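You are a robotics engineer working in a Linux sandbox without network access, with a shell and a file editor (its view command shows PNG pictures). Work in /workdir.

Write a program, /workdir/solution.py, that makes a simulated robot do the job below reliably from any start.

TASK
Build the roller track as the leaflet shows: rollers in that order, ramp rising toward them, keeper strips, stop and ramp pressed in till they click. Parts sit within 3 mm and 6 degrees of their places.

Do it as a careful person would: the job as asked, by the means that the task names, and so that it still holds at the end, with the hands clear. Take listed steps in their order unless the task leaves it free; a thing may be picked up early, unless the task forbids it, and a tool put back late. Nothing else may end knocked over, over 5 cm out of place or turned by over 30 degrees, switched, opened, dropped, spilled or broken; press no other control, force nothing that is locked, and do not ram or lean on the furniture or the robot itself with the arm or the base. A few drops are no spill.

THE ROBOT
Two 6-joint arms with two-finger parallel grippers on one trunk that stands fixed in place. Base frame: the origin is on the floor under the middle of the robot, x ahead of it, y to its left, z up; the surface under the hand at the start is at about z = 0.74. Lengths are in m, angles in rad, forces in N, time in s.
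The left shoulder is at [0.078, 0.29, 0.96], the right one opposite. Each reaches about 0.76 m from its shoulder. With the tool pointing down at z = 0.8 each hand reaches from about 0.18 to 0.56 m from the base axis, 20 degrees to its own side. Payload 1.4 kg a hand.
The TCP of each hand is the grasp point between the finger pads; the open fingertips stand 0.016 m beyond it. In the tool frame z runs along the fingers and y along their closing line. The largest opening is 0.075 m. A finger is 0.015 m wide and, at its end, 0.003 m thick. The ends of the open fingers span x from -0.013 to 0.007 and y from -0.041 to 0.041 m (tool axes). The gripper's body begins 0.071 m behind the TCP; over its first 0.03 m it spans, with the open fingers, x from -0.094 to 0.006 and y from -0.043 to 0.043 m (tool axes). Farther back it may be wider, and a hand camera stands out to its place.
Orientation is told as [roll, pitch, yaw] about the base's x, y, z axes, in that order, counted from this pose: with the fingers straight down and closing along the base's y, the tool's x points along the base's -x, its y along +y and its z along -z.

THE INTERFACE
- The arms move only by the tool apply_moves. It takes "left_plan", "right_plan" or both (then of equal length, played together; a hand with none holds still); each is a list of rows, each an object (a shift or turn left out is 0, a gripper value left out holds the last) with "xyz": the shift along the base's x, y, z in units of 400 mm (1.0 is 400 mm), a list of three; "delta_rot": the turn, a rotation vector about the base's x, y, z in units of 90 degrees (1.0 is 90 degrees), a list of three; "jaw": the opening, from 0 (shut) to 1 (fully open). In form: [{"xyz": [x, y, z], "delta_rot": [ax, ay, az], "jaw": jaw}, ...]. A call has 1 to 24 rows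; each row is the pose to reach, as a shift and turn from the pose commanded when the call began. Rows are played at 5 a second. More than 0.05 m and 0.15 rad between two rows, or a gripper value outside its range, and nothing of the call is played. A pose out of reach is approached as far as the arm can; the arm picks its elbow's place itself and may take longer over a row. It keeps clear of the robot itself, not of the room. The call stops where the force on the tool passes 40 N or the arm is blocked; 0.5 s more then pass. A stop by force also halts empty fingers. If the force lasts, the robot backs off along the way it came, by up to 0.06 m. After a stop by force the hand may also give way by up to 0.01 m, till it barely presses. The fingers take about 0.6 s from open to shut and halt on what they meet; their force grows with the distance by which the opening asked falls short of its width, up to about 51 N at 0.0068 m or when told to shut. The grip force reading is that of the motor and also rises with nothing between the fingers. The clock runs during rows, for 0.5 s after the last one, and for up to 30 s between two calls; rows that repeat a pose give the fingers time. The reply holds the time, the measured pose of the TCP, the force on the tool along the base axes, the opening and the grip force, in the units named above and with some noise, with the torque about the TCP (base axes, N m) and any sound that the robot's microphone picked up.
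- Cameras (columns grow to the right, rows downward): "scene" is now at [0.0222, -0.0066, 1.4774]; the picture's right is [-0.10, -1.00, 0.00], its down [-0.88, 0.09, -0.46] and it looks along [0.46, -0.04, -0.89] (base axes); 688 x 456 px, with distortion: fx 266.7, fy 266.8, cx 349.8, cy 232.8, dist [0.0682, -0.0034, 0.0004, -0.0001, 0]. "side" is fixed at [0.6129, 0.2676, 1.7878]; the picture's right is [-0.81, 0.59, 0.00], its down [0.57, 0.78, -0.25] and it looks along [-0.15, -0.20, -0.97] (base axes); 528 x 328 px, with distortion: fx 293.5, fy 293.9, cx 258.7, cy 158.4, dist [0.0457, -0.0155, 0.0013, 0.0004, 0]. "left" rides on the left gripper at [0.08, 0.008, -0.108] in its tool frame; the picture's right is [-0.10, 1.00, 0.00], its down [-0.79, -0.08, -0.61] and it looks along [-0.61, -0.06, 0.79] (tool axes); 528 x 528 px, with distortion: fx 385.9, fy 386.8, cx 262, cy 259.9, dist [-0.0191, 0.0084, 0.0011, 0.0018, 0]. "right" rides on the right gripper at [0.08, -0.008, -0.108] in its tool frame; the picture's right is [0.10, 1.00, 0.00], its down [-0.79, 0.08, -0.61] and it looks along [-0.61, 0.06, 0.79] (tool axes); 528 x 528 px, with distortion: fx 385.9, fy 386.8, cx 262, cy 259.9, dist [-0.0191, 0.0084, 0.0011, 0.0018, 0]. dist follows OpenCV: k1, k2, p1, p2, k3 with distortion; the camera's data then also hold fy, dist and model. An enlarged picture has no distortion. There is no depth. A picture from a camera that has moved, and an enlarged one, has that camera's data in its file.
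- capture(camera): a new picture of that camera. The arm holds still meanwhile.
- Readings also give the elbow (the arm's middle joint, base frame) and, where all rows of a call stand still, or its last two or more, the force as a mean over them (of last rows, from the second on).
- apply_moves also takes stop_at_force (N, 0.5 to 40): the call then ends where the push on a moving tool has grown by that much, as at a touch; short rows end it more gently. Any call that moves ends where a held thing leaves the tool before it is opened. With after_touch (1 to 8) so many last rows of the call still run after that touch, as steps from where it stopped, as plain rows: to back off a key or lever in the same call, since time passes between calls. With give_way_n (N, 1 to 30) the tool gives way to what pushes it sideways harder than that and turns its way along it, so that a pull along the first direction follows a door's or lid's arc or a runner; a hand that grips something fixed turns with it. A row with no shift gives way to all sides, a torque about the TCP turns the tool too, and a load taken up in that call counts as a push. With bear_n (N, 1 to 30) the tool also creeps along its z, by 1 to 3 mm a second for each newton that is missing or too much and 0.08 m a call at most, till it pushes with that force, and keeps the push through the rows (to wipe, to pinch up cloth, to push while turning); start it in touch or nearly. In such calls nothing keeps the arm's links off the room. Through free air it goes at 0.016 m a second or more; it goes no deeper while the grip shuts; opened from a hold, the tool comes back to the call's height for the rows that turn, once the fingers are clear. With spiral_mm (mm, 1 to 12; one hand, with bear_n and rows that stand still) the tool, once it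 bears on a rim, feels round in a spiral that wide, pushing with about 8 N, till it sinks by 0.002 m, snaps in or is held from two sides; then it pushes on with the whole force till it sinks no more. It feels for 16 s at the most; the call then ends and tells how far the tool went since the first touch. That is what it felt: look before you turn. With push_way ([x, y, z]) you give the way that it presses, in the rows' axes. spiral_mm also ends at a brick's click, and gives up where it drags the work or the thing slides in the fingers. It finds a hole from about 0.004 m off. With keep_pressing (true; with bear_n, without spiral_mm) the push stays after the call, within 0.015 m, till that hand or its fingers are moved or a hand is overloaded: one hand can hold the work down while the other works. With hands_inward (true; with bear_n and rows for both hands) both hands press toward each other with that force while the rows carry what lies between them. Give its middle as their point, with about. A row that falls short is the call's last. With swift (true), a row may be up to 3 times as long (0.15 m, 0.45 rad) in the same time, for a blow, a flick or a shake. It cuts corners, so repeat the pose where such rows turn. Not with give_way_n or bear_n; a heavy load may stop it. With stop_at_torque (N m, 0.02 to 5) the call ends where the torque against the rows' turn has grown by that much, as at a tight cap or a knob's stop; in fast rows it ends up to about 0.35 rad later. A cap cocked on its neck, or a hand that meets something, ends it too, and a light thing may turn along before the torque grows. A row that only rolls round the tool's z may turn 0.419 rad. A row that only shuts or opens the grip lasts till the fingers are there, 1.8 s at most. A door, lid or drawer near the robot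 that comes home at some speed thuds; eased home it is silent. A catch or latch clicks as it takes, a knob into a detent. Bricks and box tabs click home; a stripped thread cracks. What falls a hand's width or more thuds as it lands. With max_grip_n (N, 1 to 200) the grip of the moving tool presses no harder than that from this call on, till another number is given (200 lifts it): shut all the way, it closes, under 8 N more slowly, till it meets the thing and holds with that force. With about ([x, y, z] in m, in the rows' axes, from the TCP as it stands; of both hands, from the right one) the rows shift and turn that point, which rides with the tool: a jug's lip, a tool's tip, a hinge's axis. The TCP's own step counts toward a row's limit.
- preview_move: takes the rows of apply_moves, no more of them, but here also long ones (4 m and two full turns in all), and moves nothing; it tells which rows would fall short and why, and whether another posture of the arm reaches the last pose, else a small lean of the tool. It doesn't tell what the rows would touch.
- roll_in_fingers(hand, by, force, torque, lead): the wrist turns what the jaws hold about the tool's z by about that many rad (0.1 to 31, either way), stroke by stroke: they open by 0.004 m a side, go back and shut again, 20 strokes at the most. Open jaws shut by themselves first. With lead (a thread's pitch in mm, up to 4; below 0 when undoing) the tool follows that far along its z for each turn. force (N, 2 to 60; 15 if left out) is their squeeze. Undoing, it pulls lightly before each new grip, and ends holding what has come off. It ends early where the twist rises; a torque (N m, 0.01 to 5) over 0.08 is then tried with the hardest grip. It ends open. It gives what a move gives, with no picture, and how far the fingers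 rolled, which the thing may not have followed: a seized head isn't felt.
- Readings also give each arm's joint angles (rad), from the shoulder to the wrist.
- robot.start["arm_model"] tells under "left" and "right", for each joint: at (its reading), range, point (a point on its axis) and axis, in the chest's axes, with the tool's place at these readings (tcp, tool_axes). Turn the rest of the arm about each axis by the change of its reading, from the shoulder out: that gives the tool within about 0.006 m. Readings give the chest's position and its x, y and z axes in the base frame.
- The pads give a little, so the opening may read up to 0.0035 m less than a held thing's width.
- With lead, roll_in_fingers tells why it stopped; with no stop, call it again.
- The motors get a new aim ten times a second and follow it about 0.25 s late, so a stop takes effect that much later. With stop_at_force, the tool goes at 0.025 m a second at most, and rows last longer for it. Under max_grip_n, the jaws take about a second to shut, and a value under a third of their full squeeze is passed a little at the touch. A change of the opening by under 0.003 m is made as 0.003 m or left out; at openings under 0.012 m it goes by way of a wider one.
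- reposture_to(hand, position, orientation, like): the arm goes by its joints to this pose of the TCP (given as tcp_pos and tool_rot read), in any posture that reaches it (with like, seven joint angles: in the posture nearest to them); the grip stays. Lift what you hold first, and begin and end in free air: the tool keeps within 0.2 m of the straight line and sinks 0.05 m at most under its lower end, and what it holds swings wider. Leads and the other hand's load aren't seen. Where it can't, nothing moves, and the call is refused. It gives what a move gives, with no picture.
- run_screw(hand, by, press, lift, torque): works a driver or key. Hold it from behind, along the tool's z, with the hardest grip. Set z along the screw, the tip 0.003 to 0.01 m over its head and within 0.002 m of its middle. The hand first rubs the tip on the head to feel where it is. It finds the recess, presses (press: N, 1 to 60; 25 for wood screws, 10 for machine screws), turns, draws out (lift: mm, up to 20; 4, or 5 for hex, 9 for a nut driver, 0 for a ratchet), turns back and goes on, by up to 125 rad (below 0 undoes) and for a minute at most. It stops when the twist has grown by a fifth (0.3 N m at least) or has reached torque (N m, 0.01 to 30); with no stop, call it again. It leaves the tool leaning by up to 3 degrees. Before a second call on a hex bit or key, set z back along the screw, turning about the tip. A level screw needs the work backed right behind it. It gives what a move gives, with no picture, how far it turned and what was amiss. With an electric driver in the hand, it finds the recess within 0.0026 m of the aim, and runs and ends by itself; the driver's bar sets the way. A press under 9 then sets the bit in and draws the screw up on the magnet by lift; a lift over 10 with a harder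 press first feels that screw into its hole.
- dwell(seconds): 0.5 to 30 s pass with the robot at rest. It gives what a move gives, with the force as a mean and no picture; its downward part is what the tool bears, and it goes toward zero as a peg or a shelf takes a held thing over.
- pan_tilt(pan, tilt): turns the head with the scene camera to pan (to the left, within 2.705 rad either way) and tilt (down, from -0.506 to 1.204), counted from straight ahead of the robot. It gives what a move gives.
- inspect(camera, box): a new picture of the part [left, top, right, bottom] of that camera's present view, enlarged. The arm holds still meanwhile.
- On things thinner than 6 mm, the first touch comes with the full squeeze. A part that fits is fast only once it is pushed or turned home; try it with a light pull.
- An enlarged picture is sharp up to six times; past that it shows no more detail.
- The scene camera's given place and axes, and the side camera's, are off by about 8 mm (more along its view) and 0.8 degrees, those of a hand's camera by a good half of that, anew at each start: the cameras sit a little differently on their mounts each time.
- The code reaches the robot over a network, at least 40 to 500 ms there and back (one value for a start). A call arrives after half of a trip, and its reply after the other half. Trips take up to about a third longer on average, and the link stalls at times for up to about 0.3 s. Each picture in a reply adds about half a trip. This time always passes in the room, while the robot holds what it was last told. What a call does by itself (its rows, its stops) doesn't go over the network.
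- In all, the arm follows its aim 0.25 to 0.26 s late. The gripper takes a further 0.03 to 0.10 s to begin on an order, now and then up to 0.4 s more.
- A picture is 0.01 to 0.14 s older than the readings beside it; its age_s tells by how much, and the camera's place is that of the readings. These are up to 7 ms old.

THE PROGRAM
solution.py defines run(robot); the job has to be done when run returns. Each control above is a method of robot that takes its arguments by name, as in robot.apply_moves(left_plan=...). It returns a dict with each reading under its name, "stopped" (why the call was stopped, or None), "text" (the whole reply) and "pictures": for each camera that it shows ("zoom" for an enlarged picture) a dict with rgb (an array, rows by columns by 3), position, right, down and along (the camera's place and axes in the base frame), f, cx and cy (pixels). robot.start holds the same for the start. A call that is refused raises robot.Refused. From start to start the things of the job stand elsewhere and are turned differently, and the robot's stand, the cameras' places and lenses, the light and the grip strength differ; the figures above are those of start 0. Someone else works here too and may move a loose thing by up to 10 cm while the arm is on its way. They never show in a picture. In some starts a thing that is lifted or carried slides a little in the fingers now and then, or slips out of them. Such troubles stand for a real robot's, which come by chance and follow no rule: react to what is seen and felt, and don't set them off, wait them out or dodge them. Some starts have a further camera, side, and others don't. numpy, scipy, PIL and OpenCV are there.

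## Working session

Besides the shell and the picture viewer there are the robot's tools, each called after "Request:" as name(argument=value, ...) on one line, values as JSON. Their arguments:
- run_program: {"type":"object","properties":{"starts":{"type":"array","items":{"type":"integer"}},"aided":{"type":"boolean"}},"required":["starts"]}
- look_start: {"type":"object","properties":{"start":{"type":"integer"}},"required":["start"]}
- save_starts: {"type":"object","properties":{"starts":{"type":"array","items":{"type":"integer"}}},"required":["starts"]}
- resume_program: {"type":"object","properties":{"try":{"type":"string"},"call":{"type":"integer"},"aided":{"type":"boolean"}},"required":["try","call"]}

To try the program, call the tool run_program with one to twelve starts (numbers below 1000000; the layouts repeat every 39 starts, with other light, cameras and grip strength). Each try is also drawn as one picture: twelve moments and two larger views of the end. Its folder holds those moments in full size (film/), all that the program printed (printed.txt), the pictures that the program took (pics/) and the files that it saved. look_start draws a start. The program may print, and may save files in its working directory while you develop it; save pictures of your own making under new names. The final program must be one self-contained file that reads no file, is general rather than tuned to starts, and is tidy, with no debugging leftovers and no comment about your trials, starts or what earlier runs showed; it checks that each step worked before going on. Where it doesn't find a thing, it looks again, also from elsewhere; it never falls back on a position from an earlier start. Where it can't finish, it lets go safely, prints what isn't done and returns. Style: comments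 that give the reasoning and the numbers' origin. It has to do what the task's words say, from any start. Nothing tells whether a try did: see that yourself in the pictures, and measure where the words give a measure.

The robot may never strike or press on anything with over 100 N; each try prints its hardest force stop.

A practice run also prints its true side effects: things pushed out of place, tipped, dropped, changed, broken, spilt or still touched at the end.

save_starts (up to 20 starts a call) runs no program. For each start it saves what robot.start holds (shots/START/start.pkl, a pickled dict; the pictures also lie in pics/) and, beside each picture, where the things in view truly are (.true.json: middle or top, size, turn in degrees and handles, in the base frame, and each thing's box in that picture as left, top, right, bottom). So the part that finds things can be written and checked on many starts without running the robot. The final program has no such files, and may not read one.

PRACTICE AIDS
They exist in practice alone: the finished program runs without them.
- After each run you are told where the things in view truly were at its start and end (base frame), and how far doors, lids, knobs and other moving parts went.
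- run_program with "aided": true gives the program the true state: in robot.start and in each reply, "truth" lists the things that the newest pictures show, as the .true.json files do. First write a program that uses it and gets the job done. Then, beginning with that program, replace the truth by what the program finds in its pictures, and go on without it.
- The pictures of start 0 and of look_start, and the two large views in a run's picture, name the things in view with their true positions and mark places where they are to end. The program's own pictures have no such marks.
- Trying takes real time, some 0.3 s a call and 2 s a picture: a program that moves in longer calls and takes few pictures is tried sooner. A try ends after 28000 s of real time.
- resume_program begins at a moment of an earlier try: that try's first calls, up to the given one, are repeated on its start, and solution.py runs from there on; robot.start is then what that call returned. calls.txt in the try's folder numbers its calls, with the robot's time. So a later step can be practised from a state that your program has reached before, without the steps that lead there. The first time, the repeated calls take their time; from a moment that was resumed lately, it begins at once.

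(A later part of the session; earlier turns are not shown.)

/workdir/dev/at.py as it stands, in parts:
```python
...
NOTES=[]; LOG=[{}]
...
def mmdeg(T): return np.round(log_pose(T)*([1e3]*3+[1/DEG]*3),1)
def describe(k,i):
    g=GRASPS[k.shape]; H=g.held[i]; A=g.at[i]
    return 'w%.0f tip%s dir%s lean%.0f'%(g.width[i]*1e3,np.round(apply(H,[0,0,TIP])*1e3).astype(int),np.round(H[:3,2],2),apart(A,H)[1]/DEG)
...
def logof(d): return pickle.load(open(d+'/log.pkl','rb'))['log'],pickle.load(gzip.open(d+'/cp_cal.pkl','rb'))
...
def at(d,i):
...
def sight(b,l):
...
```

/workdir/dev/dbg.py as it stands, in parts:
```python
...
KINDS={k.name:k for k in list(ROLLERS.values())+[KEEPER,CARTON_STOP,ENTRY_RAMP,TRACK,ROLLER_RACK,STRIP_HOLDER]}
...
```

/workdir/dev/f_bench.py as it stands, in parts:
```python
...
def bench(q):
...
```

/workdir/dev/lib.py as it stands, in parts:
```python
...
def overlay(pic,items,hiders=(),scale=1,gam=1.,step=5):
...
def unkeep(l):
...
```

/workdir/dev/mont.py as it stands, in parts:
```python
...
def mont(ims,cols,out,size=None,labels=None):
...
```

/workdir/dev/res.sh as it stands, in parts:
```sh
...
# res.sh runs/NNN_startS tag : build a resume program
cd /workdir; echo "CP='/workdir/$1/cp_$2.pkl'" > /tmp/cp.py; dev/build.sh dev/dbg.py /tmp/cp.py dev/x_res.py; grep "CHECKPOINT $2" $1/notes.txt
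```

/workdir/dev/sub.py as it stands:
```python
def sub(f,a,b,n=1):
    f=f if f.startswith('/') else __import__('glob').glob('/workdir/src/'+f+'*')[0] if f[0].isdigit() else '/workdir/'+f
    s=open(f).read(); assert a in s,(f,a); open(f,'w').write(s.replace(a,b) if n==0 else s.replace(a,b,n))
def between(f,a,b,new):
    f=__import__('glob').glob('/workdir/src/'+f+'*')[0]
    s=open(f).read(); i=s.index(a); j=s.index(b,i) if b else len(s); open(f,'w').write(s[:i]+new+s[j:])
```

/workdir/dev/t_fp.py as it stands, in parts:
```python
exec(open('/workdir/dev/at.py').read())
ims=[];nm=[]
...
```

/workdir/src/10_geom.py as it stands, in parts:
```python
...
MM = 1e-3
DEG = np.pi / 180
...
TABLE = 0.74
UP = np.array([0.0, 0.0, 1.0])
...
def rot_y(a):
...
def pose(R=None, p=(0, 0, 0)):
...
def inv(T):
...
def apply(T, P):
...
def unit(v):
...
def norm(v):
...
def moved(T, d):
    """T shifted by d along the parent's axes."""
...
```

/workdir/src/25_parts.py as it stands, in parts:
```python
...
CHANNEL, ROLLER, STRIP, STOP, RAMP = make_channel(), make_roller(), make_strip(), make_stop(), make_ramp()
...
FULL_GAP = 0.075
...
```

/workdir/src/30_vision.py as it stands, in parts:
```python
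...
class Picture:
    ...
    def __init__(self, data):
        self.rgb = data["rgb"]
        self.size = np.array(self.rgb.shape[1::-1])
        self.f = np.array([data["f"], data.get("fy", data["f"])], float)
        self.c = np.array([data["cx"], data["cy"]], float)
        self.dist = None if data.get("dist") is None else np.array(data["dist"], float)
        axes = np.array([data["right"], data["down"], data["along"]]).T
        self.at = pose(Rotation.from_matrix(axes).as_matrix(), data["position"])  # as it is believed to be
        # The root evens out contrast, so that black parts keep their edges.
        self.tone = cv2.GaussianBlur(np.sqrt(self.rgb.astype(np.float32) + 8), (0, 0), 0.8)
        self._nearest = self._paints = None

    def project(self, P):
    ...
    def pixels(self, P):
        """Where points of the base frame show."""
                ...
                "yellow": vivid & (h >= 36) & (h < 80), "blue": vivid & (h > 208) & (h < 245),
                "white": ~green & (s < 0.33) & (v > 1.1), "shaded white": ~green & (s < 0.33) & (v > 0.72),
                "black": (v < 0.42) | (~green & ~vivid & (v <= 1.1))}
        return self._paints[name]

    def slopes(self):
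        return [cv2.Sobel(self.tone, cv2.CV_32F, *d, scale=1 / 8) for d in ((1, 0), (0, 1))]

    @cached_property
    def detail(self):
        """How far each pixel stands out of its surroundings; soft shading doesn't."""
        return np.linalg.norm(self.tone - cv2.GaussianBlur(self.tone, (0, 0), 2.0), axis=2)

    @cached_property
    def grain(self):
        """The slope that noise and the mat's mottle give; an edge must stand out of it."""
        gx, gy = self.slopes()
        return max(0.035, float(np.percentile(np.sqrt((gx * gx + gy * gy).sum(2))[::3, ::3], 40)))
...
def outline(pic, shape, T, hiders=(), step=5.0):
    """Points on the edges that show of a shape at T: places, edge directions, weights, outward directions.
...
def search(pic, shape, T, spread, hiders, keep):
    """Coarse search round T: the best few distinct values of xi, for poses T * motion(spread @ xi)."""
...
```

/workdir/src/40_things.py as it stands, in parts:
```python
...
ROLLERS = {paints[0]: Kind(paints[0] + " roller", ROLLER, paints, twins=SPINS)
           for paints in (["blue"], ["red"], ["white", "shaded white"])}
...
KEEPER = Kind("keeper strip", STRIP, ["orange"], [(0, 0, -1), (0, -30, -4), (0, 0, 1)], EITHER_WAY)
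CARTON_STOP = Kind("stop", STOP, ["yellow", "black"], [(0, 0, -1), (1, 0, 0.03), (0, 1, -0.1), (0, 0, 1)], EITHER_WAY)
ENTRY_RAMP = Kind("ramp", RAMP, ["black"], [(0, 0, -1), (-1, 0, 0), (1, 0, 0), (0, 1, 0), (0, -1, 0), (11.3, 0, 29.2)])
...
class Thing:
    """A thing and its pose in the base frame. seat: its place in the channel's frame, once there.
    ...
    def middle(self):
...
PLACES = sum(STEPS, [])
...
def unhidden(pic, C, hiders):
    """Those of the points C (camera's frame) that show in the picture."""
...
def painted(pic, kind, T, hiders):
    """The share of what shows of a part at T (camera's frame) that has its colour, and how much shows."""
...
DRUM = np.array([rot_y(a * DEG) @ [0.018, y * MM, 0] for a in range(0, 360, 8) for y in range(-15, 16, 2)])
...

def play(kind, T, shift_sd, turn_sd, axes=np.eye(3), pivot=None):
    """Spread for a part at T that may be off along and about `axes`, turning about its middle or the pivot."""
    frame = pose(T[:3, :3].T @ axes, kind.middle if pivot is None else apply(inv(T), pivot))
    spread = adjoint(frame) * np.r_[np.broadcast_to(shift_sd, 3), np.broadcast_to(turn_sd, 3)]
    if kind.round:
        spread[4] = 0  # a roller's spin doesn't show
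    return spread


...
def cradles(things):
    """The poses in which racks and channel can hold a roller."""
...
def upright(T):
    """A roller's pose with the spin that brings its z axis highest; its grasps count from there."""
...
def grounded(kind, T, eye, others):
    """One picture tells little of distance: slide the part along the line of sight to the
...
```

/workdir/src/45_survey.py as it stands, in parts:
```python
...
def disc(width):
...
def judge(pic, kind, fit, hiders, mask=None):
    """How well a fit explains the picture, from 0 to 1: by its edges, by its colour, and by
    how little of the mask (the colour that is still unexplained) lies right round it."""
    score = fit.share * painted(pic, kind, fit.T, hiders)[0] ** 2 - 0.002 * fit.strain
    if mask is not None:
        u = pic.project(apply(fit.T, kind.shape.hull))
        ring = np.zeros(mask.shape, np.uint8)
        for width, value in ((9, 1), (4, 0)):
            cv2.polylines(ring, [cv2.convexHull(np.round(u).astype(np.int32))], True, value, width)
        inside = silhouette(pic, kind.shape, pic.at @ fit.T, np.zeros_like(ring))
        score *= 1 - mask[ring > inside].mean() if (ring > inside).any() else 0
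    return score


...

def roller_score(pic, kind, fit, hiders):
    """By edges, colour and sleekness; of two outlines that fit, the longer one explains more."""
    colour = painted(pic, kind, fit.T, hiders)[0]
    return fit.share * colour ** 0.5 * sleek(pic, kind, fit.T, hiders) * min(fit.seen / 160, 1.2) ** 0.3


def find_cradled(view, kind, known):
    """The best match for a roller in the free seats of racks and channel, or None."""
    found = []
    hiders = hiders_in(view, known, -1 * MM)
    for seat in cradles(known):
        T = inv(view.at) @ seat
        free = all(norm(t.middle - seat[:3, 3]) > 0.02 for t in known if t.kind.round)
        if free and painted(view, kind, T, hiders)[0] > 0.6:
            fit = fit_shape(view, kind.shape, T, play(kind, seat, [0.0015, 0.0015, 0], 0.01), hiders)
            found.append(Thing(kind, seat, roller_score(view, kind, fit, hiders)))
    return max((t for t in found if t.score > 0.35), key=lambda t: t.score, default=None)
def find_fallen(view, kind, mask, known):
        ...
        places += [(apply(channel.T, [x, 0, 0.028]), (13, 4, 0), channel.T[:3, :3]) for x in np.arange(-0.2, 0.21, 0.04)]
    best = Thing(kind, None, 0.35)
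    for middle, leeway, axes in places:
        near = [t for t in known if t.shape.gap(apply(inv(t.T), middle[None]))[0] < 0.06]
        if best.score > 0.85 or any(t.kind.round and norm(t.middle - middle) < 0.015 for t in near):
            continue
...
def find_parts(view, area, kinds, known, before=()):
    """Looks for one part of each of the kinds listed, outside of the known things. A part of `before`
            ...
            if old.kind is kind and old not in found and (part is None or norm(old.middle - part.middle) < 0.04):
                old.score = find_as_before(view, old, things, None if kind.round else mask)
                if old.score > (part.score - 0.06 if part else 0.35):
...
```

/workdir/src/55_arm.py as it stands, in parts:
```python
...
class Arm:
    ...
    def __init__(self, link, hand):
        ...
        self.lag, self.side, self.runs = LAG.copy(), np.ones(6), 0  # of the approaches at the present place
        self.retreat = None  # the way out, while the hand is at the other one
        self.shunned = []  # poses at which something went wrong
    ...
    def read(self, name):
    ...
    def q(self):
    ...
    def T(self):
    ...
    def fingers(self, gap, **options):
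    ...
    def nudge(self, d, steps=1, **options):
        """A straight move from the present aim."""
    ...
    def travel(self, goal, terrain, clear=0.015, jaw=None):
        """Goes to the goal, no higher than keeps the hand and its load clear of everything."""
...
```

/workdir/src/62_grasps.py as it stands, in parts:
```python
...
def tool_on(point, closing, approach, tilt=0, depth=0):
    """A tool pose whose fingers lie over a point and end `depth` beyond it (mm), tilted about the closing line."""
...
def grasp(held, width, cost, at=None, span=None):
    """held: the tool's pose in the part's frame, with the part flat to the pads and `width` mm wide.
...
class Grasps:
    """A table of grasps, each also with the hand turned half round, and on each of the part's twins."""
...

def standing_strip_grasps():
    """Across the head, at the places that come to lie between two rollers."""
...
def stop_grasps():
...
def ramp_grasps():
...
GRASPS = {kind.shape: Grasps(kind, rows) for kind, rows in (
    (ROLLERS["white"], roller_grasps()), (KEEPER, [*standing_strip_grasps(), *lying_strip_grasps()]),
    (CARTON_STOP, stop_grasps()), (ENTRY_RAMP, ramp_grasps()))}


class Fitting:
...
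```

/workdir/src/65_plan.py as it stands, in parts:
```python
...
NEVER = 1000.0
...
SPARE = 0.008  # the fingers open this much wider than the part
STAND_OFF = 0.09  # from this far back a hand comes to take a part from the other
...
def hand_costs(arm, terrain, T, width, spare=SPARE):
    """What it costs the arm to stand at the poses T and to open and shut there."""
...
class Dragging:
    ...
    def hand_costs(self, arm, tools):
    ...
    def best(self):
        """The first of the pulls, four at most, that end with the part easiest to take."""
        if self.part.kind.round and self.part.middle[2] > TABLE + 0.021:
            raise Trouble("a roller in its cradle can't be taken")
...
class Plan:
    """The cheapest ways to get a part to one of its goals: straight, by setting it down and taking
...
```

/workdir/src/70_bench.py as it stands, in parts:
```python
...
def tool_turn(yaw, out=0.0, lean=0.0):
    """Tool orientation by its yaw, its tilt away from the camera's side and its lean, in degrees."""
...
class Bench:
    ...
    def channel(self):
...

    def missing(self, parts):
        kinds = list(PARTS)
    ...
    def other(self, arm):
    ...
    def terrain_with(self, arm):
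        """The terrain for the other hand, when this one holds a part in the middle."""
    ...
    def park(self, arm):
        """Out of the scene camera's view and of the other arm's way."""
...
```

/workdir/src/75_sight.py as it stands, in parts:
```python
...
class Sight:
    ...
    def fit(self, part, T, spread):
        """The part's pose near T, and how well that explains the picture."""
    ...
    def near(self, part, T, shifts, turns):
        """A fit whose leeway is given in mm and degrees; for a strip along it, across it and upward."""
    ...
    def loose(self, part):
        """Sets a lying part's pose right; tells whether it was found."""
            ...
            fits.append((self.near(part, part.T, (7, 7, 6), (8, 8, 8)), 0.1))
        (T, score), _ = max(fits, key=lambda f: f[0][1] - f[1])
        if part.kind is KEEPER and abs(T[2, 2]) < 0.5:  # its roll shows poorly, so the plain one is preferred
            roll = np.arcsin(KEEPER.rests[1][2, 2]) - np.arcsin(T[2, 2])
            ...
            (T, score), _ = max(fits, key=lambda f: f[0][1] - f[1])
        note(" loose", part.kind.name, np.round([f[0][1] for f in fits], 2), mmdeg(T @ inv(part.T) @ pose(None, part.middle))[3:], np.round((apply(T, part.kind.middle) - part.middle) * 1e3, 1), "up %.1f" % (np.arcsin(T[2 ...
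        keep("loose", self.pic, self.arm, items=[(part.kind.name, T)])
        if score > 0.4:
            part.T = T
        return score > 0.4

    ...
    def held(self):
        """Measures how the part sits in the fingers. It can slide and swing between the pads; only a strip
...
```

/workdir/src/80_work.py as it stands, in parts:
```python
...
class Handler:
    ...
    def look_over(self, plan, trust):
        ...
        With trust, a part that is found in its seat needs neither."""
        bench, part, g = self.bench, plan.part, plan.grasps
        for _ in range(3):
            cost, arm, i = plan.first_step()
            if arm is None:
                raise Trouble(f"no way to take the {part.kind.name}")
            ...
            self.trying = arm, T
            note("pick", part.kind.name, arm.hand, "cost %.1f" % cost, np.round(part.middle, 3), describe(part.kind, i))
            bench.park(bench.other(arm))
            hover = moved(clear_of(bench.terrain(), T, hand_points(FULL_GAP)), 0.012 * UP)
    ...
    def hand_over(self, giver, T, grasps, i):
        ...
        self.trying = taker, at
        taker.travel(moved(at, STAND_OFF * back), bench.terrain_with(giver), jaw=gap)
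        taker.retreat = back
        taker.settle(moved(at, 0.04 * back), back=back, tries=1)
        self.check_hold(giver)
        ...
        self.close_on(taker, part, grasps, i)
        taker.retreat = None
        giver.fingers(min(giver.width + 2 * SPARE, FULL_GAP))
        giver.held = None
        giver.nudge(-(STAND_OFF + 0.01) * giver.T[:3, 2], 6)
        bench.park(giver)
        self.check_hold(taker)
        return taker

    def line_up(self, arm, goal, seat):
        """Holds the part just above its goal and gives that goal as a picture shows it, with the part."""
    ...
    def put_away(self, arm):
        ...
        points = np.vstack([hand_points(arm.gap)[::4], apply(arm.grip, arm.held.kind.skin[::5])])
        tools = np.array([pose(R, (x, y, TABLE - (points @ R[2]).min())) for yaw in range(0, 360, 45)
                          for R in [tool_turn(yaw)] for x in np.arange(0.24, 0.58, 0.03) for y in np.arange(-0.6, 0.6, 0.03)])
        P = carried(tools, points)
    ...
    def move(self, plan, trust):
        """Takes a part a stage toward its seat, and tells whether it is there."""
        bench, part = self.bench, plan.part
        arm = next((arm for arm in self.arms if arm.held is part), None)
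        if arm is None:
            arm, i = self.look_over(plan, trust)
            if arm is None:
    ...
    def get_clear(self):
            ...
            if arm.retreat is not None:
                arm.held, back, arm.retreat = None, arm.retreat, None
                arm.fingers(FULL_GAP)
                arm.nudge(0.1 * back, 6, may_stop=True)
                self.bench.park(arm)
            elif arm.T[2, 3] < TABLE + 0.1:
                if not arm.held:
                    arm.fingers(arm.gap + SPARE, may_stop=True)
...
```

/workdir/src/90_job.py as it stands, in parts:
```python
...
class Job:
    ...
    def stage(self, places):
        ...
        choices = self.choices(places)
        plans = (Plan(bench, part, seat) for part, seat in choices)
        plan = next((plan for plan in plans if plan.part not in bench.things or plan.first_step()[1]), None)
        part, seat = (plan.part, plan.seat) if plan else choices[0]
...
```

View /tmp/m.png

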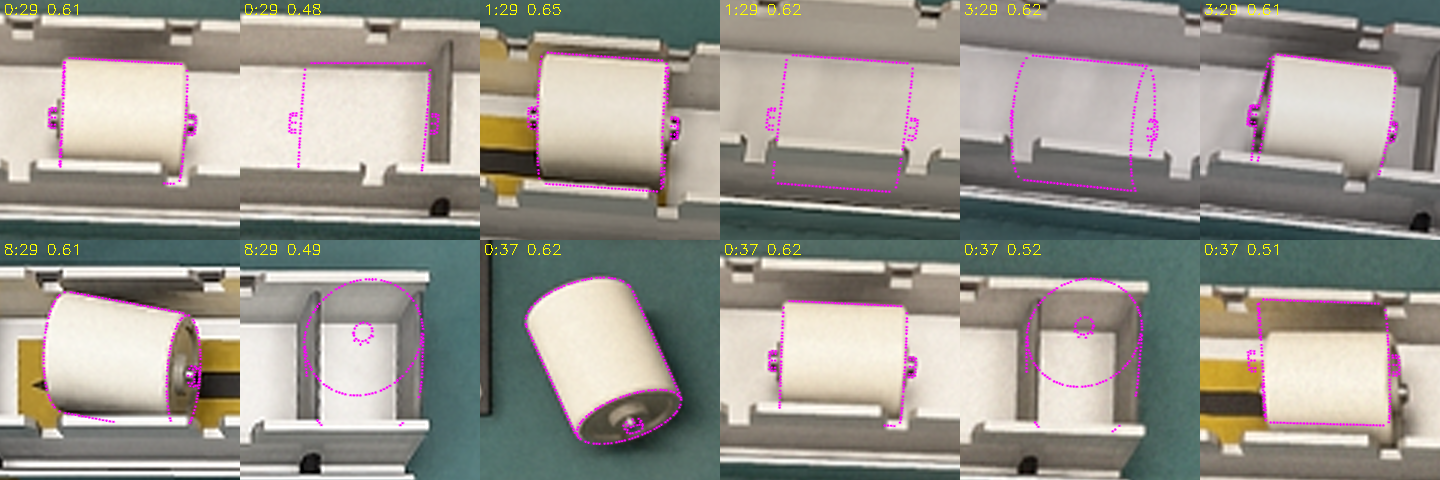

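```bash
cd /workdir && python3 - <<'EOF'
exec(open('dev/sub.py').read())
between('40','DRUM = ','def play(','''DRUM = np.array([rot_y(a * DEG) @ [0.018, y * MM, 0] for a in range(0, 360, 8) for y in range(-14, 15, 2)])


def sleek(pic, kind, T, hiders):
    """From 0 to 1, how well a white roller stands out. The white channel has lines and streaks enough for a
    roller's outline almost anywhere; but there the outline is faint in places, or other edges cross the drum."""
    if kind is not ROLLERS["white"]:
        return 1.0
    P = DRUM[(unit(DRUM * [1, 0, 1]) * unit(inv(T)[:3, 3] - DRUM)).sum(1) > 0.6]
    drum = unhidden(pic, apply(T, P), [(shape, at, margin + 2.5 * MM) for shape, at, margin in hiders])
    rim = apply(T, outline(pic, ROLLER, T, hiders)[0])
    crossed = pic.at_points(pic.detail, drum) > 0.7
    faint = pic.at_points(cv2.dilate(pic.detail, disc(3)), rim) < 0.25
    return float(np.exp(-2.5 * (crossed.sum() + 1) / (len(drum) + 10) - 1.5 * faint.sum() / (len(rim) + 1)))


''')
between('30','''    @cached_property
    def detail''','''    @cached_property
    def grain''','''    def detail(self, C):
        """How far the pixels of the points C (camera's frame) stand out of their surroundings; soft shading doesn't."""
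        if self._detail is None:
            self._detail = cv2.dilate(np.linalg.norm(self.tone - cv2.GaussianBlur(self.tone, (0, 0), 2.0), axis=2), np.ones((3, 3)))
        u = np.round(self.project(C)).astype(int)
        return self._detail[u[:, 1], u[:, 0]]

''')
sub('30','self._nearest = self._paints = None','self._nearest = self._paints = self._detail = None')
sub('40','pic.at_points(pic.detail, drum) > 0.7','pic.detail(drum) > 0.9')
sub('40','pic.at_points(cv2.dilate(pic.detail, disc(3)), rim) < 0.25','pic.detail(rim) < 0.3')
sub('45','return fit.share * colour ** 0.5','return fit.share ** 1.5 * colour ** 0.5')
sub('45','Thing(kind, None, 0.35)','Thing(kind, None, 0.3)')
sub('45','if best.score > 0.85 or','if best.score > 0.75 or')
EOF
(python3 dev/t_fallen.py 036 0 1 > /tmp/a.txt 2>&1 &  python3 dev/t_fallen.py 036 3 8 > /tmp/b.txt 2>&1; wait); cat /tmp/a.txt /tmp/b.txt
```

```text
0 29 1 18s w 0.56 [1 5 0] t0 FP [0.32]
0 33 2 9s w 0.82 [-1  6  0] t1 | w 0.57 [1 5 0] t1 FP []
0 37 3 24s w 0.80 [-1  5  1] t2 | w 0.56 [2 5 0] t0 | w 0.40 [6 7 8] t11 FP [0.4]
0 41 4 26s w 0.81 [-1  6  0] t1 | w 0.64 [2 5 0] t1 | w 0.54 [0 4 0] t1 | w 0.53 [1 5 0] t1 FP []
0 45 5 40s w 0.81 [-1  5  1] t2 | w 0.64 [2 5 0] t0 | w 0.60 [0 5 0] t1 | w 0.58 [1 5 0] t0 | w 0.52 [1 5 0] t75 FP [0.43]
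1 29 1 13s w 0.76 [ 6 -6  1] t2 FP [0.51]
1 33 2 12s w 0.76 [ 7 -6  1] t2 | w 0.62 [ 7 -7  1] t2 FP []
1 37 3 27s w 0.79 [ 8 -6  0] t2 | w 0.75 [ 8 -6  0] t0 | w 0.63 [ 7 -7  1] t2 FP [0.33]
1 41 4 36s w 0.79 [ 8 -6  0] t1 | w 0.63 [ 7 -7  1] t2 | w 0.63 [ 8 -6  0] t0 | w 0.52 [ 21  -9 -21] t58 FP []
1 45 5 41s r 0.84 [ 8 -7  0] t76 | w 0.74 [ 7 -6  0] t2 | w 0.69 [ 7 -7  1] t2 | w 0.62 [ 25  -9 -26] t53 | w 0.38 [ 4 -6  7] t1 FP [0.31]
3 29 1 18s w 0.65 [-4 -9  0] t1 FP [0.3]
3 33 2 15s w 0.74 [ -3 -10   0] t0 | w 0.66 [-5 -9  0] t1 FP []
3 37 3 34s w 0.74 [ -3 -10   0] t0 | w 0.70 [-4 -9  2] t75 | w 0.67 [-4 -9  0] t1 FP [0.35]
3 41 4 33s w 0.74 [ -3 -10   0] t1 | w 0.71 [-4 -9  2] t75 | w 0.64 [ -5 -10   0] t75 | w 0.59 [-6 -9  0] t1 FP []
3 45 5 43s b 0.75 [ 4 -7 -9] t41 | w 0.74 [ -3 -10   0] t1 | w 0.70 [-4 -9  2] t75 | w 0.64 [ -5 -10   0] t75 | w 0.61 [-5 -9  0] t1 FP [0.37]
8 29 1 15s w 0.62 [ 4 -1  0] t1 FP [0.32]
8 33 2 18s w 0.62 [ 4 -1  0] t1 | w 0.55 [ 9 -8  2] t67 FP []
8 37 3 30s w 0.63 [ 2 -1  0] t76 | w 0.61 [ 4 -1  0] t1 | w 0.51 [ 8 -9  3] t66 FP []
8 41 4 30s w 0.63 [ 2 -1  0] t76 | w 0.60 [ 4 -1  0] t1 | w 0.54 [ 4 -1  0] t75 | w 0.53 [ 8 -9  3] t66 FP []
8 45 5 28s b 0.84 [ 7  0 -7] t45 | w 0.63 [ 2 -1  0] t76 | w 0.60 [ 4 -1  0] t1 | w 0.55 [ 2 -2  0] t80 | w 0.52 [ 2 -1  0] t75 FP [0.36]
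```

```bash
cd /workdir && python3 - <<'EOF'
exec(open('dev/sub.py').read())
# judge covers rollers
between('45','def roller_score','def find_cradled','')
sub('45','roller_score(','judge(',0)
sub('45','''    score = fit.share * painted(pic, kind, fit.T, hiders)[0] ** 2 - 0.002 * fit.strain
''','''    colour = painted(pic, kind, fit.T, hiders)[0]
    if kind.round:  # of two outlines that fit, the longer one explains more
        return fit.share ** 1.5 * colour ** 0.5 * sleek(pic, kind, fit.T, hiders) * min(fit.seen / 160, 1.2) ** 0.3
    score = fit.share * colour ** 2 - 0.002 * fit.strain
''')
sub('45','None if kind.round else mask)','mask)')
# close look
sub('75','''        (T, score), _ = max(fits, key=lambda f: f[0][1] - f[1])
        if part.kind is KEEPER and abs''','''        if part.kind.round and not any(map(part.lies_at, cradles(self.bench.fixtures))):
            others = [t for t in self.bench.things if t is not part]
            fits += [(self.near(part, grounded(part.kind, pose(R, part.middle), self.bench.eye[:3, 3], others), (4, 4, 3), 9), 0.1)
                     for R in TUMBLES if max(score for (_, score), _ in fits) < 0.7]
        (T, score), _ = max(fits, key=lambda f: f[0][1] - f[1])
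        if part.kind is KEEPER and abs''')
sub('75','''        if score > 0.4:
            part.T = T
''','''        if score > 0.4:
            part.T = upright(T) if part.kind.round else T
''')
sub('75','np.round([f[0][1] for f in fits], 2), mmdeg(T @','np.round([f[0][1] for f in fits[:5]], 2), "%.2f" % score, mmdeg(T @')
# grasps
sub('62','''def standing_strip_grasps():''','''def fallen_roller_grasps():
    """Across the drum. One that stands on end is taken aslant, so that the hand can lay it flat."""
    for tilt in range(-60, 61, 20):
        for along in (0, 10, -10):
            yield grasp(tool_on(along * Y, X, -UP, tilt, 3), 36.2, abs(along) / 10)


def standing_strip_grasps():''')
sub('62','''    (CARTON_STOP, stop_grasps()), (ENTRY_RAMP, ramp_grasps()))}
''','''    (CARTON_STOP, stop_grasps()), (ENTRY_RAMP, ramp_grasps()))}
ACROSS_DRUM = Grasps(ROLLERS["white"], fallen_roller_grasps())
''')
open('src/65_plan.py','a').write('''

class Detour(Plan):
    """For a part that lies so that no grasp leads on to its seat: any grasp will do to get it to the free mat."""

    def first_step(self):
        g = self.grasps = ACROSS_DRUM if self.part.kind.round else self.grasps
        costs = np.array([hand_costs(arm, self.terrain, self.part.T @ g.at, g.span) + g.cost for arm in self.arms])
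        k, i = np.unravel_index(costs.argmin(), costs.shape)
        return costs[k, i], self.arms[k] if costs[k, i] < NEVER else None, i

    def next_stop(self, arm):
        return None, None, None
''')
sub('65','''        if self.part.kind.round and self.part.middle[2] > TABLE + 0.021:''','''        if self.part.kind.round and any(map(self.part.lies_at, cradles(self.bench.fixtures))):''')
sub('80','describe(part.kind, i))\n            bench.park(bench.other(arm))','describe(g, i))\n            bench.park(bench.other(arm))')
sub('80','describe(part.kind, i)','describe(grasps, i)')
sub('80','''        bench, part, g = self.bench, plan.part, plan.grasps
        for _ in range(3):
            cost, arm, i = plan.first_step()
''','''        bench, part = self.bench, plan.part
        for _ in range(3):
            (cost, arm, i), g = plan.first_step(), plan.grasps
''')
for f in ('dev/dbg.py','dev/at.py'): sub(f,'g=GRASPS[k.shape]; H','g=k if isinstance(k,Grasps) else GRASPS[k.shape]; H')
sub('80','''        tools = np.array([pose(R, (x, y, TABLE - (points @ R[2]).min())) for yaw in range(0, 360, 45)
                          for R in [tool_turn(yaw)] for''','''        # The hand tilts as far as it must to lay a roller or a strip nearly flat.
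        length = arm.grip[:3, :3] @ (Y * arm.held.kind.round + X * (arm.held.kind is KEEPER))
        out = min((0, 20, -20, 40, -40), key=lambda out: max(abs(tool_turn(0, out)[2] @ length), 0.2))
        tools = np.array([pose(R, (x, y, TABLE - (points @ R[2]).min())) for yaw in range(0, 360, 45)
                          for R in [tool_turn(yaw, out)] for''')
# hand-over: whichever hand is to leave knows its way out
sub('80','''        taker.travel(moved(at, STAND_OFF * back), bench.terrain_with(giver), jaw=gap)
        taker.retreat = back
''','''        taker.retreat = back, gap
        taker.travel(moved(at, STAND_OFF * back), bench.terrain_with(giver), jaw=gap)
''')
sub('80','''        taker.retreat = None
        giver.fingers(min(giver.width + 2 * SPARE, FULL_GAP))
        giver.held = None
        giver.nudge(-(STAND_OFF + 0.01) * giver.T[:3, 2], 6)
        bench.park(giver)
''','''        taker.retreat, giver.retreat = None, (-giver.T[:3, 2], min(giver.width + 2 * SPARE, FULL_GAP))
        self.withdraw(giver)
''')
sub('80','''    def line_up(self''','''    def withdraw(self, arm):
        """Takes a hand away from the other one. If the robot finds them too near, it cuts the calls short
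        until a row leads far enough out."""
        (back, gap), arm.held, arm.retreat = arm.retreat, None, None
        arm.fingers(gap, may_stop=True)
        for steps in ((1, 1, 1) if arm.adrift else (2, 2, 2)):
            arm.nudge(0.034 * back, steps, may_stop=True)
        self.bench.park(arm)

    def line_up(self''')
sub('80','''        for steps in ((1, 1, 1) if arm.adrift else (2, 2, 2)):
            arm.nudge(0.034 * back, steps, may_stop=True)
''','''        for _ in range(1 + arm.adrift):
            arm.nudge(0.1 * back / (1 + arm.adrift), 1 if arm.adrift else 6, may_stop=True)
''')
between('80','''        for _ in range(1 + arm.adrift):''','''        self.bench.park(arm)

    def line_up''','''        arm.nudge(0.038 * back, 1 if arm.adrift else 3, may_stop=True)
        arm.nudge(0.062 * back, 2, may_stop=True)
''')
sub('80','''                arm.held, back, arm.retreat = None, arm.retreat, None
                arm.fingers(FULL_GAP)
                arm.nudge(0.1 * back, 6, may_stop=True)
                self.bench.park(arm)
''','''                self.withdraw(arm)
''')
sub('55','# the way out, while the hand is at the other one',"# while the hand is at the other one: its way out, and the fingers' opening for that")
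# job
sub('70','''    def missing(self''','''    def astray(self, part):
        """Whether a part has fallen on the channel."""
        P = np.abs(apply(inv(self.channel.T) @ part.T, part.kind.skin))
        cradled = part.kind.round and any(map(part.lies_at, cradles([self.channel])))
        return part.seat is None and not cradled and ((P[:, 0] < 0.24) & (P[:, 1] < 0.022)).any()

    def missing(self''')
sub('90','''        plans = (Plan(bench, part, seat) for part, seat in choices)
''','''        choices = [(part, seat) for part, seat in choices if part not in bench.things or bench.astray(part)] or choices
        plans = (way(bench, part, seat) for way in (Plan, Detour) for part, seat in choices
                 if way is Plan or self.failures.get(part, 0) % 4 < 3)
''')
EOF
cat > dev/t_fallen2.py <<'EOF'
exec(open('/workdir/dev/at.py').read())
import time
ims=[];nm=[]
for s in sys.argv[2:]:
    d='runs/%s_start%s'%(sys.argv[1],s); L=logof(d)[0]; got=[]
    for i,l in enumerate(L):
        if l['tag']!='view' or 'drop' not in l: continue
        b,lp=at(d,i-1); v=unkeep(l); kind=KINDS[lp['items'][0][0]]
        known=[p for p in b.parts if not p.kind.round or p.middle[2]<TABLE+.0235 and any(norm(p.middle-c[:3,3])<.003 for c in cradles(b.fixtures[1:]))]
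        new=find_parts(v,b.area,[p.kind for p in got]+[kind],b.fixtures+known,got); fresh=[p for p in new if all(norm(p.middle-q.middle)>.02 for q in got)]; got=new
        if not fresh: print(s,i,'none'); continue
        p=fresh[0]; b.parts=known+got; S=sight(b,lp); T0=p.T; t0=time.time(); ok=S.loose(p); t1=time.time()-t0
        if not ok: p.T=T0
        seat=next(st for k,st in PLACES if k is p.kind and all(norm(q.middle-(b.channel.T@st)[:3,3])>.05 for q in got if q is not p)) if len(got)<4 else None
        r=''
        if seat is not None:
            for way in (Plan,Detour):
                pl=way(b,p,seat); c,a,gi=pl.first_step(); r+=' %s %.1f'%(way.__name__,c)+(' '+describe(pl.grasps,gi) if a else '')
                if a: break
        print(s,i,ok,'%.0fs'%t1,NOTES[-1][-75:] if 'loose' in NOTES[-1] else '',b.astray(p),r,flush=True)
        u=S.pic.pixels(p.middle).astype(int).clip(80,448)
        ims.append(overlay(S.pic,[(p.shape,inv(S.pic.at)@p.T)],[],scale=1.25,gam=.9,step=4)[int(1.25*u[1])-100:int(1.25*u[1])+100,int(1.25*u[0])-100:int(1.25*u[0])+100]); nm.append('%s:%d'%(s,i))
mont(ims,10,'/tmp/m%s.png'%sys.argv[2],None,nm)
EOF
(python3 dev/t_fallen2.py 036 0 1 > /tmp/a.txt 2>&1 &  python3 dev/t_fallen2.py 036 3 8 > /tmp/b.txt 2>&1; wait); cat /tmp/a.txt /tmp/b.txt; python3 -c "
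import cv2,numpy as np
a=[cv2.imread('/tmp/m%s.png'%s) for s in '03']; w=max(x.shape[1] for x in a)
cv2.imwrite('/tmp/m.png',np.vstack([np.pad(x,((0,0),(0,w-x.shape[1]),(0,0))) for x in a]))"
```

```text
0 29 True 0s  loose white roller [0.83] 0.83 [-0.6  0.   0.2] [ 0.   0.9 -0.1] up 89.5 True  Plan 0.5 w40 tip[ 0  0 10] dir[ 0.  0. -1.] lean0
0 33 True 0s  loose white roller [0.75] 0.75 [-0.2  1.1  7.5] [-1.  -1.8 -0.8] up 87.7 False  Plan 0.5 w40 tip[ 0  0 10] dir[ 0.  0. -1.] lean0
0 37 True 3s 0.5  0.6  0.65 0.24 0.3 ] 0.65 [-11.5  -0.4  -3. ] [-8.5 -2.2 -9.8] up 89.1 True  Plan 0.5 w40 tip[ 0  0 10] dir[ 0.  0. -1.] lean0
0 41 True 0s  loose white roller [0.8] 0.80 [ 1.9 -0.1 -0.2] [-0.5  0.5 -0.4] up 89.0 True 
0 45 True 0s  loose white roller [0.82] 0.82 [-0.4  0.7  0.1] [-1.   0.1  0.9] up 14.1 True 
1 29 True 0s ose white roller [0.69 0.75] 0.69 [-3.1  0.2 -1.2] [ 0.2 -1.6 -0.9] up 88.5 True  Plan 0.5 w40 tip[-2  0  9] dir[ 0.17  0.   -0.98] lean0
1 33 True 0s  loose white roller [0.83] 0.83 [ 0.3 -0.   0.6] [-2.  -0.9  0.3] up 88.7 True  Plan 0.7 w40 tip[-3  0  9] dir[ 0.34  0.   -0.94] lean0
1 37 True 0s  loose white roller [0.79] 0.79 [ 2.  -0.2  0.2] [ 0.4 -0.7  0.3] up 89.5 True  Plan 2.3 w40 tip[-6  0  7] dir[ 0.64  0.   -0.77] lean0
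1 41 True 3s 0.23 0.57 0.2  0.22 0.21] 0.81 [-1.7 -4.2 23.9] [-14.4   3.5  20.9] up 36.0 True 
1 45 True 0s  loose red roller [0.88] 0.88 [1.4 0.6 0.1] [-0.2 -0.5  0.8] up 15.3 True 
3 29 True 0s  loose white roller [0.93] 0.93 [ 0.4 -0.   1. ] [-0.  -0.5 -0.1] up 89.6 True  Plan 1.3 w40 tip[-5  0  8] dir[ 0.5   0.   -0.87] lean0
3 33 True 0s  loose white roller [0.85] 0.85 [-0.7  0.1  0.1] [-0.4 -0.1  0.6] up 88.8 True  Plan 0.5 w40 tip[-2  0  9] dir[ 0.17  0.   -0.98] lean0
3 37 True 0s  loose white roller [0.74] 0.74 [-1.3  1.9  0.5] [ 1.2  1.3 -0. ] up 13.4 False  Plan 1000.0 Detour 0.2 w36 tip[-1 -3 -1] dir[-0.32 -0.87 -0.38] lean0
3 41 True 0s  loose white roller [0.79] 0.79 [0.3 0.7 0.2] [-0.4  0.1  0.3] up 14.9 False 
3 45 True 0s oose blue roller [0.5  0.87] 0.87 [-0.3  0.9 -0.5] [-6.1 -3.8  7.1] up 47.9 True 
8 29 True 0s  loose white roller [0.77] 0.77 [-2.5  0.5  0. ] [ 0.3 -0.2  0.4] up 88.4 True  Plan 0.5 w40 tip[-2  0  9] dir[ 0.17  0.   -0.98] lean0
8 33 True 2s 0.43 0.58 0.51 0.35 0.45] 0.66 [  8.8   8.4 -76.3] [-7.5  3.1 -8.2] up 12.0 True  Plan 1000.0 Detour 1000.0
8 37 True 0s  loose white roller [0.78] 0.78 [ 1.   0.2 -0.2] [0.2 0.  0.5] up 13.6 True  Plan 1000.0 Detour 1.6 w36 tip[ 1  7 -1] dir[ 0.17 -0.87 -0.47] lean0
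8 41 True 0s  loose white roller [0.79] 0.79 [0.8 4.3 1. ] [-1.2  0.4  0.3] up 12.8 True 
8 45 True 0s  loose blue roller [0.67 0.79] 0.79 [-1.  1. -1.] [-3.9 -2.   6.2] up 43.9 True 
```

View /tmp/m.png

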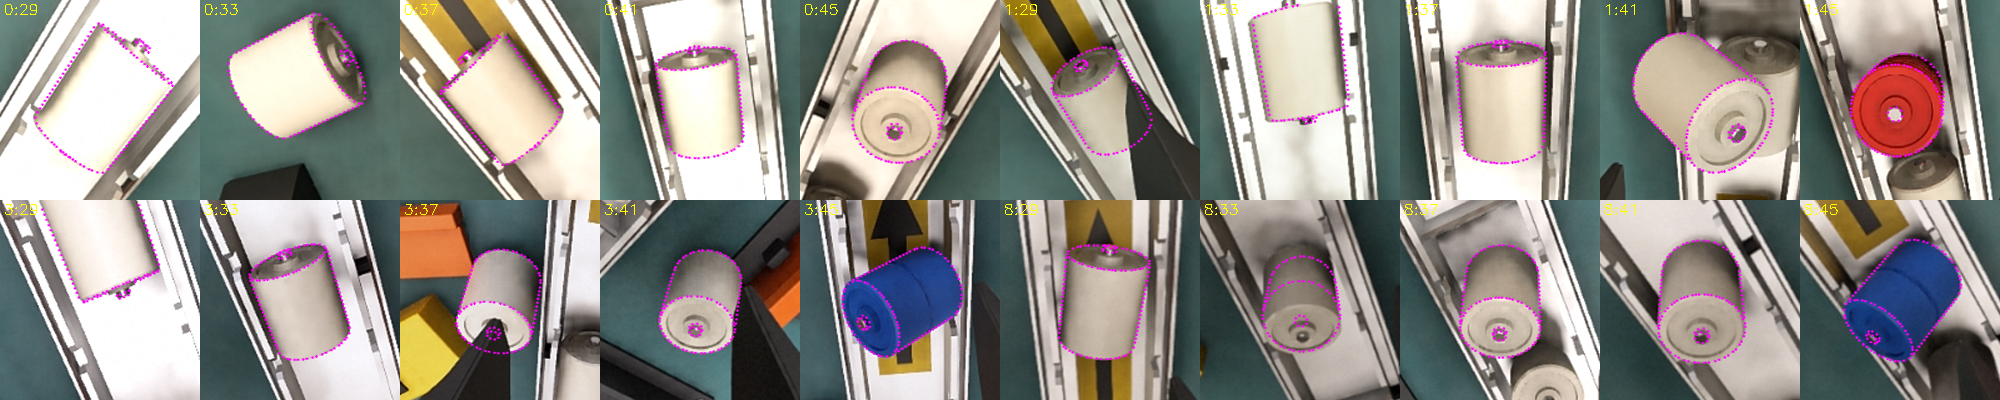

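```bash
cd /workdir && cat dev/ctx.sh; W=130 dev/ctx.sh runs/035_start6 "strip doesn't click" 75 0 1 | grep -v -E "settle|#[0-9]+ |held|loose|next" | cut -c1-150
```

```text
#!/bin/bash
# ctx.sh dir pattern before [after] [nth]
n=$(grep -nE "$2" $1/notes.txt | sed -n "${5:-1}p" | cut -d: -f1); sed -n "$((n-$3)),$((n+${4:-0}))p" $1/notes.txt | sed -e 's/  */ /g; s/\[ /[/g' | cut -c1-${W:-190}
 sink 8 [-1. 0.5 8.5] [0.5 -0.8 -0.2]
 sink 1 [-0.8 0.4 0.7] [-0.7 -1. 0. ]
inserted 0
 channel 0.75 [-0. -0.4 0.5 0.2 -0. 0. ]
 sits white roller [0.71] [-0.1 -0. 0.1 0.1 -0. -0.4]
SEATED white roller t 817 [([0.444, -0.08, 0.765], 90.0, 11)] [([0.444, 0.05, 0.756], -90.0, 0)]
 channel again [0.76 0.77 0.63 0.64] [1.1 0.5 0. -0. 0. -0. ]
 review [('blu*', 0.9), ('red*', 0.89), ('red*', 0.86), ('whi*', 0.96), ('whi*', 0.95), ('whi*', 0.94), ('whi*', 0.93), ('whi*', 0
CHECKPOINT step1 call 419 t 836.6
pick keeper strip left cost 0.5 [0.537 0.186 0.763] w13 tip[0 0 30] dir[0. 0. -1.] lean0
 down [-0.3 -0. 0.3] [0.1 0.4 0.7] open 33
 gap 12.0 of 13.2 force 51
 channel 0.82 [0.9 0.5 0. 0.5 -0.2 0.1]
 wall [5.5 3.3 -1. ] [-0.7 -0.2 2.1]
 low [2.4 2.4 0.2] [0.7 0.3 0.6]
 slide 5 [5.1 1.4 -1.5] [-2.5 1.3 0. ]
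 level [1.7 -0. 6. ] [1.2 -1.6 7.3]
inserted 0
 channel 0.65 [-2. 0.7 1.1 0.4 -0.1 0.1]
 sits keeper strip [0.76 0.32] [-0.4 -1.6 1.8 2.9 1.2 0.3]
SEATED keeper strip t 890 [([0.415, 0.163, 0.767], 90.0, 6)] [([0.444, 0.05, 0.756], -90.0, 0)]
press keeper strip left 0.0 [0. 0. -1.]
 channel 0.56 [1.9 -0.9 0.2 0.1 -0. -0.1]
 touch [2.6 -1.6 3.5] [-0.4 0.7 5.3]
 press 11 [3.2 1.8 1.9] [-1. -1.1 13.4]
 press 18 [3.1 2. 0.5] [-1.9 -1.5 20.5]
 press 25 [3.2 2.4 -0.7] [-2.5 -0.8 28.3]
 press 27 [0.5 3.1 -4.6] [-2.1 -0.3 29.3]
 press 30 [-0.1 3.5 -6.3] [-2. -1.9 31.1]
 press 31 [-0.1 3.6 -6.4] [-2.2 -1.8 32.1]
 press 33 [-0.1 3.6 -6.7] [-0.9 -1.7 33.1]
pressed False 3.5 [([0.416, 0.163, 0.767], 90.0, 3)]
press keeper strip left 0.0 [0. 0. -1.]
 channel 0.53 [-0.4 0.2 0. -0.1 -0. -0.1]
 touch [0.7 -1.3 1. ] [1.7 0.6 7.7]
 press 11 [1.8 1.9 -0.8] [-1.5 0.1 13.6]
 press 18 [1.6 2.2 -2.5] [-2.7 -1.2 21.8]
 press 25 [0.7 2.9 -4.2] [-1.9 -0.8 27.2]
 press 30 [-1.8 4.4 -9.4] [-0.2 -3. 31.4]
 press 34 [-1.8 4.5 -10.1] [-1. -3.5 36.1]
 press 35 [-1.9 4.6 -10.4] [-1.9 -2.5 36.1]
 press 37 [-1.2 0.3 0.8] [-0.5 -0.8 5.5]
 press 44 [-1.4 1.1 -0.2] [2.2 -1.6 14.2]
 press 51 [-2.5 1.8 -1.5] [1.2 -1.9 18.4]
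pressed False 1.0 [([0.417, 0.162, 0.767], 90.0, 3)]
press keeper strip left 0.0 [0. 0. -1.]
 channel 0.60 [0.6 0.4 0.4 0.2 -0.1 -0.1]
 touch [-9.5 -1.6 7.2] [1.4 -0.3 2.4]
 press 11 [12.8 -40.8 67.5] [-0.3 1.5 0.3]
 press 18 [9.2 -37.3 54.6] [0. 0.2 0.6]
 press 25 [4.8 -32.4 41.1] [-0.5 -0.1 1.1]
 press 32 [0.2 -26.8 26.7] [0.4 -0.2 0.2]
 press 39 [-4.9 -21.8 13.9] [-0.1 -0.8 0.9]
 press 46 [-11.4 -18. 5.8] [1.9 -0.5 6.5]
 press 53 [-11.7 -17.3 4.5] [3.2 -1.2 12.9]
pressed False 7.2 [([0.415, 0.162, 0.767], 90.0, 6)]
TROUBLE the keeper strip doesn't click
```

```bash
cd /workdir && ls runs/035_start6 | head -20; grep -n -B14 "press 37 \[-1.2" runs/035_start6/notes.txt | grep -E "call|>>" | cut -c1-200; awk '$1>=455 && $1<=475' runs/035_start6/calls.txt | cut -c1-220 | head -30; grep -h -A12 -E "^   wall" runs/035_*/notes.txt | awk '/wall/{if(s)print s; s="w" $0} /slide|level|low/{s=s $0} END{print s}' | sed -e 's/\[ */[/g; s/  */ /g' | python3 -c "
import sys,re
for l in sys.stdin:
    sl=re.findall(r'slide (-?\d+) \[([-\d.]+)',l); lv=re.search(r'level \[(\S+) +(\S+) +([-\d.]+)',l); lo=re.search(r'low \[([-\d.]+)',l)
    print(lo and lo.group(1),'|',' '.join(b for a,b in sl),'| end %.1f'%(int(sl[-1][0])+float(sl[-1][1])) if sl else '', 'z',lv and lv.group(3),end=' ;; ')
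"
```

```text
calls.txt
cp_cal.pkl
cp_step0.pkl
cp_step1.pkl
cp_step2.pkl
cp_step3.pkl
cp_step4.pkl
film
film.png
log.pkl
notes.txt
pics
printed.txt
solution.py
455 910.1 s apply_moves
456 911.5 s apply_moves
457 912.9 s apply_moves
458 914.3 s apply_moves
459 916.3 s apply_moves
460 918.5 s apply_moves
461 919.9 s apply_moves
462 921.7 s apply_moves
463 924.5 s apply_moves
464 924.8 s capture
465 928.0 s apply_moves
466 930.2 s apply_moves
467 931.7 s apply_moves
468 933.1 s apply_moves
469 934.6 s apply_moves
470 936.0 s apply_moves
471 937.4 s apply_moves
472 938.9 s apply_moves
473 940.8 s apply_moves
474 942.1 s apply_moves
475 943.7 s apply_moves
-1.8 | -1.2 0.9 4.5 | end 1.5 z 4.2 ;; -2.4 | -0.5 -0.5 1. 4. 7.3 | end -3.7 z 4.4 ;; -1.5 | -1. 0.9 1. 4.3 7.3 | end -3.7 z 6.3 ;; 0.4 | 2.7 1.2 2.9 6.1 | end -0.9 z 4.9 ;; -0.2 | 0.5 0.1 0.5 3.8 6.7 | end -4.3 z 5. ;; -1.7 | -1.9 0.3 3.3 6.2 | end -0.8 z 4.5 ;; -0.1 | 1.4 -0.2 0.4 2.9 6.2 | end -4.8 z 5.1 ;; -0.4 | 2.4 3.4 3.2 5. | end -2.0 z 5.6 ;; -1.5 | 2.2 0.4 1.5 4.9 | end -2.1 z 5.1 ;; 0.5 | 1.5 1.2 0.8 3.2 6.7 | end -4.3 z 6.9 ;; -0.2 | 2. 1.6 5. | end 2.0 z 3.7 ;; -1.3 | 0.9 3.8 4.3 6. | end -1.0 z -0.4 ;; -1.1 | -1. 0.2 3.3 6.5 | end -0.5 z 5.9 ;; 0.7 | 1.3 0.9 3.8 6.6 | end -0.4 z 4.6 ;; -1.3 | 0.3 -0.4 0.3 3.6 6.4 | end -4.6 z 3.3 ;; -1.9 |   z None ;; -1.7 |   z None ;; -1.3 |   z None ;; -2.4 |   z None ;; -3.6 |   z None ;; -2.2 |   z None ;; -2.4 |   z None ;; -2.1 |   z None ;; -2.8 |   z None ;; -2.4 |   z None ;; -2.9 |   z None ;; -0.5 |   z None ;; 0.1 | 2.4 3.6 3.7 6.8 | end -0.2 z 4.9 ;; -0.7 | -0.6 0.1 1.2 4.5 7.5 | end -3.5 z 4.7 ;; 0.8 | 3. 1.9 2.2 5.4 | end -1.6 z 5.1 ;; 0.6 | 1.2 1.2 2.9 5.6 | end -1.4 z 3.4 ;; -2. | -0.8 -0.4 2.6 6.1 | end -0.9 z 4.1 ;; -2.4 | -1.7 -0.3 3. 6.2 | end -0.8 z 1.1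 ;; 5.1 | 6.8 | end 11.8 z -1.3 ;; -3.1 | -0.4 0.9 0.2 3.7 6.8 | end -4.2 z 4.4 ;; -1. | 2. 2.8 5.3 | end 2.3 z 4.4 ;; -2.6 | 0.4 3.1 4.9 | end 1.9 z 3.2 ;; -1. | 0.7 0.9 2.7 5.9 | end -1.1 z 3. ;; -0.7 | 1.5 0.2 2. 5.5 | end -1.5 z 3.4 ;; -2.2 | -1.4 -0.1 3.1 6.1 | end -0.9 z 4.7 ;; -0.8 | 0.8 1.9 2. 5.1 | end -1.9 z 1.1 ;; -1.9 | -0.6 0.6 2.4 5.2 | end -1.8 z 2.3 ;; -6.3 |   z None ;; -2.5 |   z None ;; -3.5 |   z None ;; -2.9 | -1. -1.2 2. 5.3 | end -1.7 z 3.8 ;; -0.5 | 2.7 4.3 2.3 5.2 | end -1.8 z 2.9 ;; 2.4 | 5.1 | end 10.1 z 6. ;; 1.5 | 0.6 1.2 1.8 5.1 | end -1.9 z 4.3 ;; -1.3 | -0.3 1.9 2.2 5.2 | end -1.8 z 1.7 ;; -0.2 | 0.8 1.4 3.8 7.4 | end 0.4 z 1.5 ;; 1.3 | 3.6 4.3 6.5 | end 3.5 z 1.7 ;; 1.8 | 2.9 3.3 7.1 | end 4.1 z 5.4 ;; -0.6 | 0.1 -0.4 2.1 5.4 | end -1.6 z 4.1 ;; 0.1 | 3.6 6.9 | end 7.9 z 4.4 ;; -1.1 | 1.9 1.5 3.3 6.4 | end -0.6 z 3.2 ;; -0.1 | 0.2 -0.1 2.2 5.5 | end -1.5 z 4.5 ;; -0.1 | 3.4 1.7 4.9 | end 1.9 z 5. ;; 
```

```bash
cd /workdir && cat > solution.py <<'EOF'
def run(robot):
    def short(r): return ' | '.join(l for l in r['text'].split('\n') if not l.startswith(('right_','chest','head','truth','left_elbow','left_torque')))[:700]
    print(short(robot.start))
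    for i in range(2):
        print(short(robot.apply_moves(left_plan=[{'xyz':[0,0,-0.005]}]*3)))
EOF
W=150 dev/ctx.sh runs/035_start7 "TROUBLE.*blocked" 14 1 1 | grep -v -E "settle|#[0-9]+ " | cut -c1-170
```

```text
sed: invalid option -- '1'
Usage: sed [OPTION]... {script-only-if-no-other-script} [input-file]...

  -n, --quiet, --silent
                 suppress automatic printing of pattern space
      --debug
                 annotate program execution
  -e script, --expression=script
                 add the script to the commands to be executed
  -f script-file, --file=script-file
                 add the contents of script-file to the commands to be executed
  --follow-symlinks
                 follow symlinks when processing in place
  -i[SUFFIX], --in-place[=SUFFIX]
                 edit files in place (makes backup if SUFFIX supplied)
  -l N, --line-length=N
                 specify the desired line-wrap length for the 'l' command
  --posix
                 disable all GNU extensions.
  -E, -r, --regexp-extended
                 use extended regular expressions in the script
                 (for portability use POSIX -E).
  -s, --separate
                 consider files as separate rather than as a single,
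                 continuous long stream.
      --sandbox
                 operate in sandbox mode (disable e/r/w commands).
  -u, --unbuffered
                 load minimal amounts of data from the input files and flush
                 the output buffers more often
  -z, --null-data
                 separate lines by NUL characters
      --help     display this help and exit
      --version  output version information and exit

If no -e, --expression, -f, or --file option is given, then the first
non-option argument is taken as the sed script to interpret.  All
remaining arguments are names of input files; if no input files are
specified, then the standard input is read.

GNU sed home page: <https://www.gnu.org/software/sed/>.
General help using GNU software: <https://www.gnu.org/gethelp/>.
```

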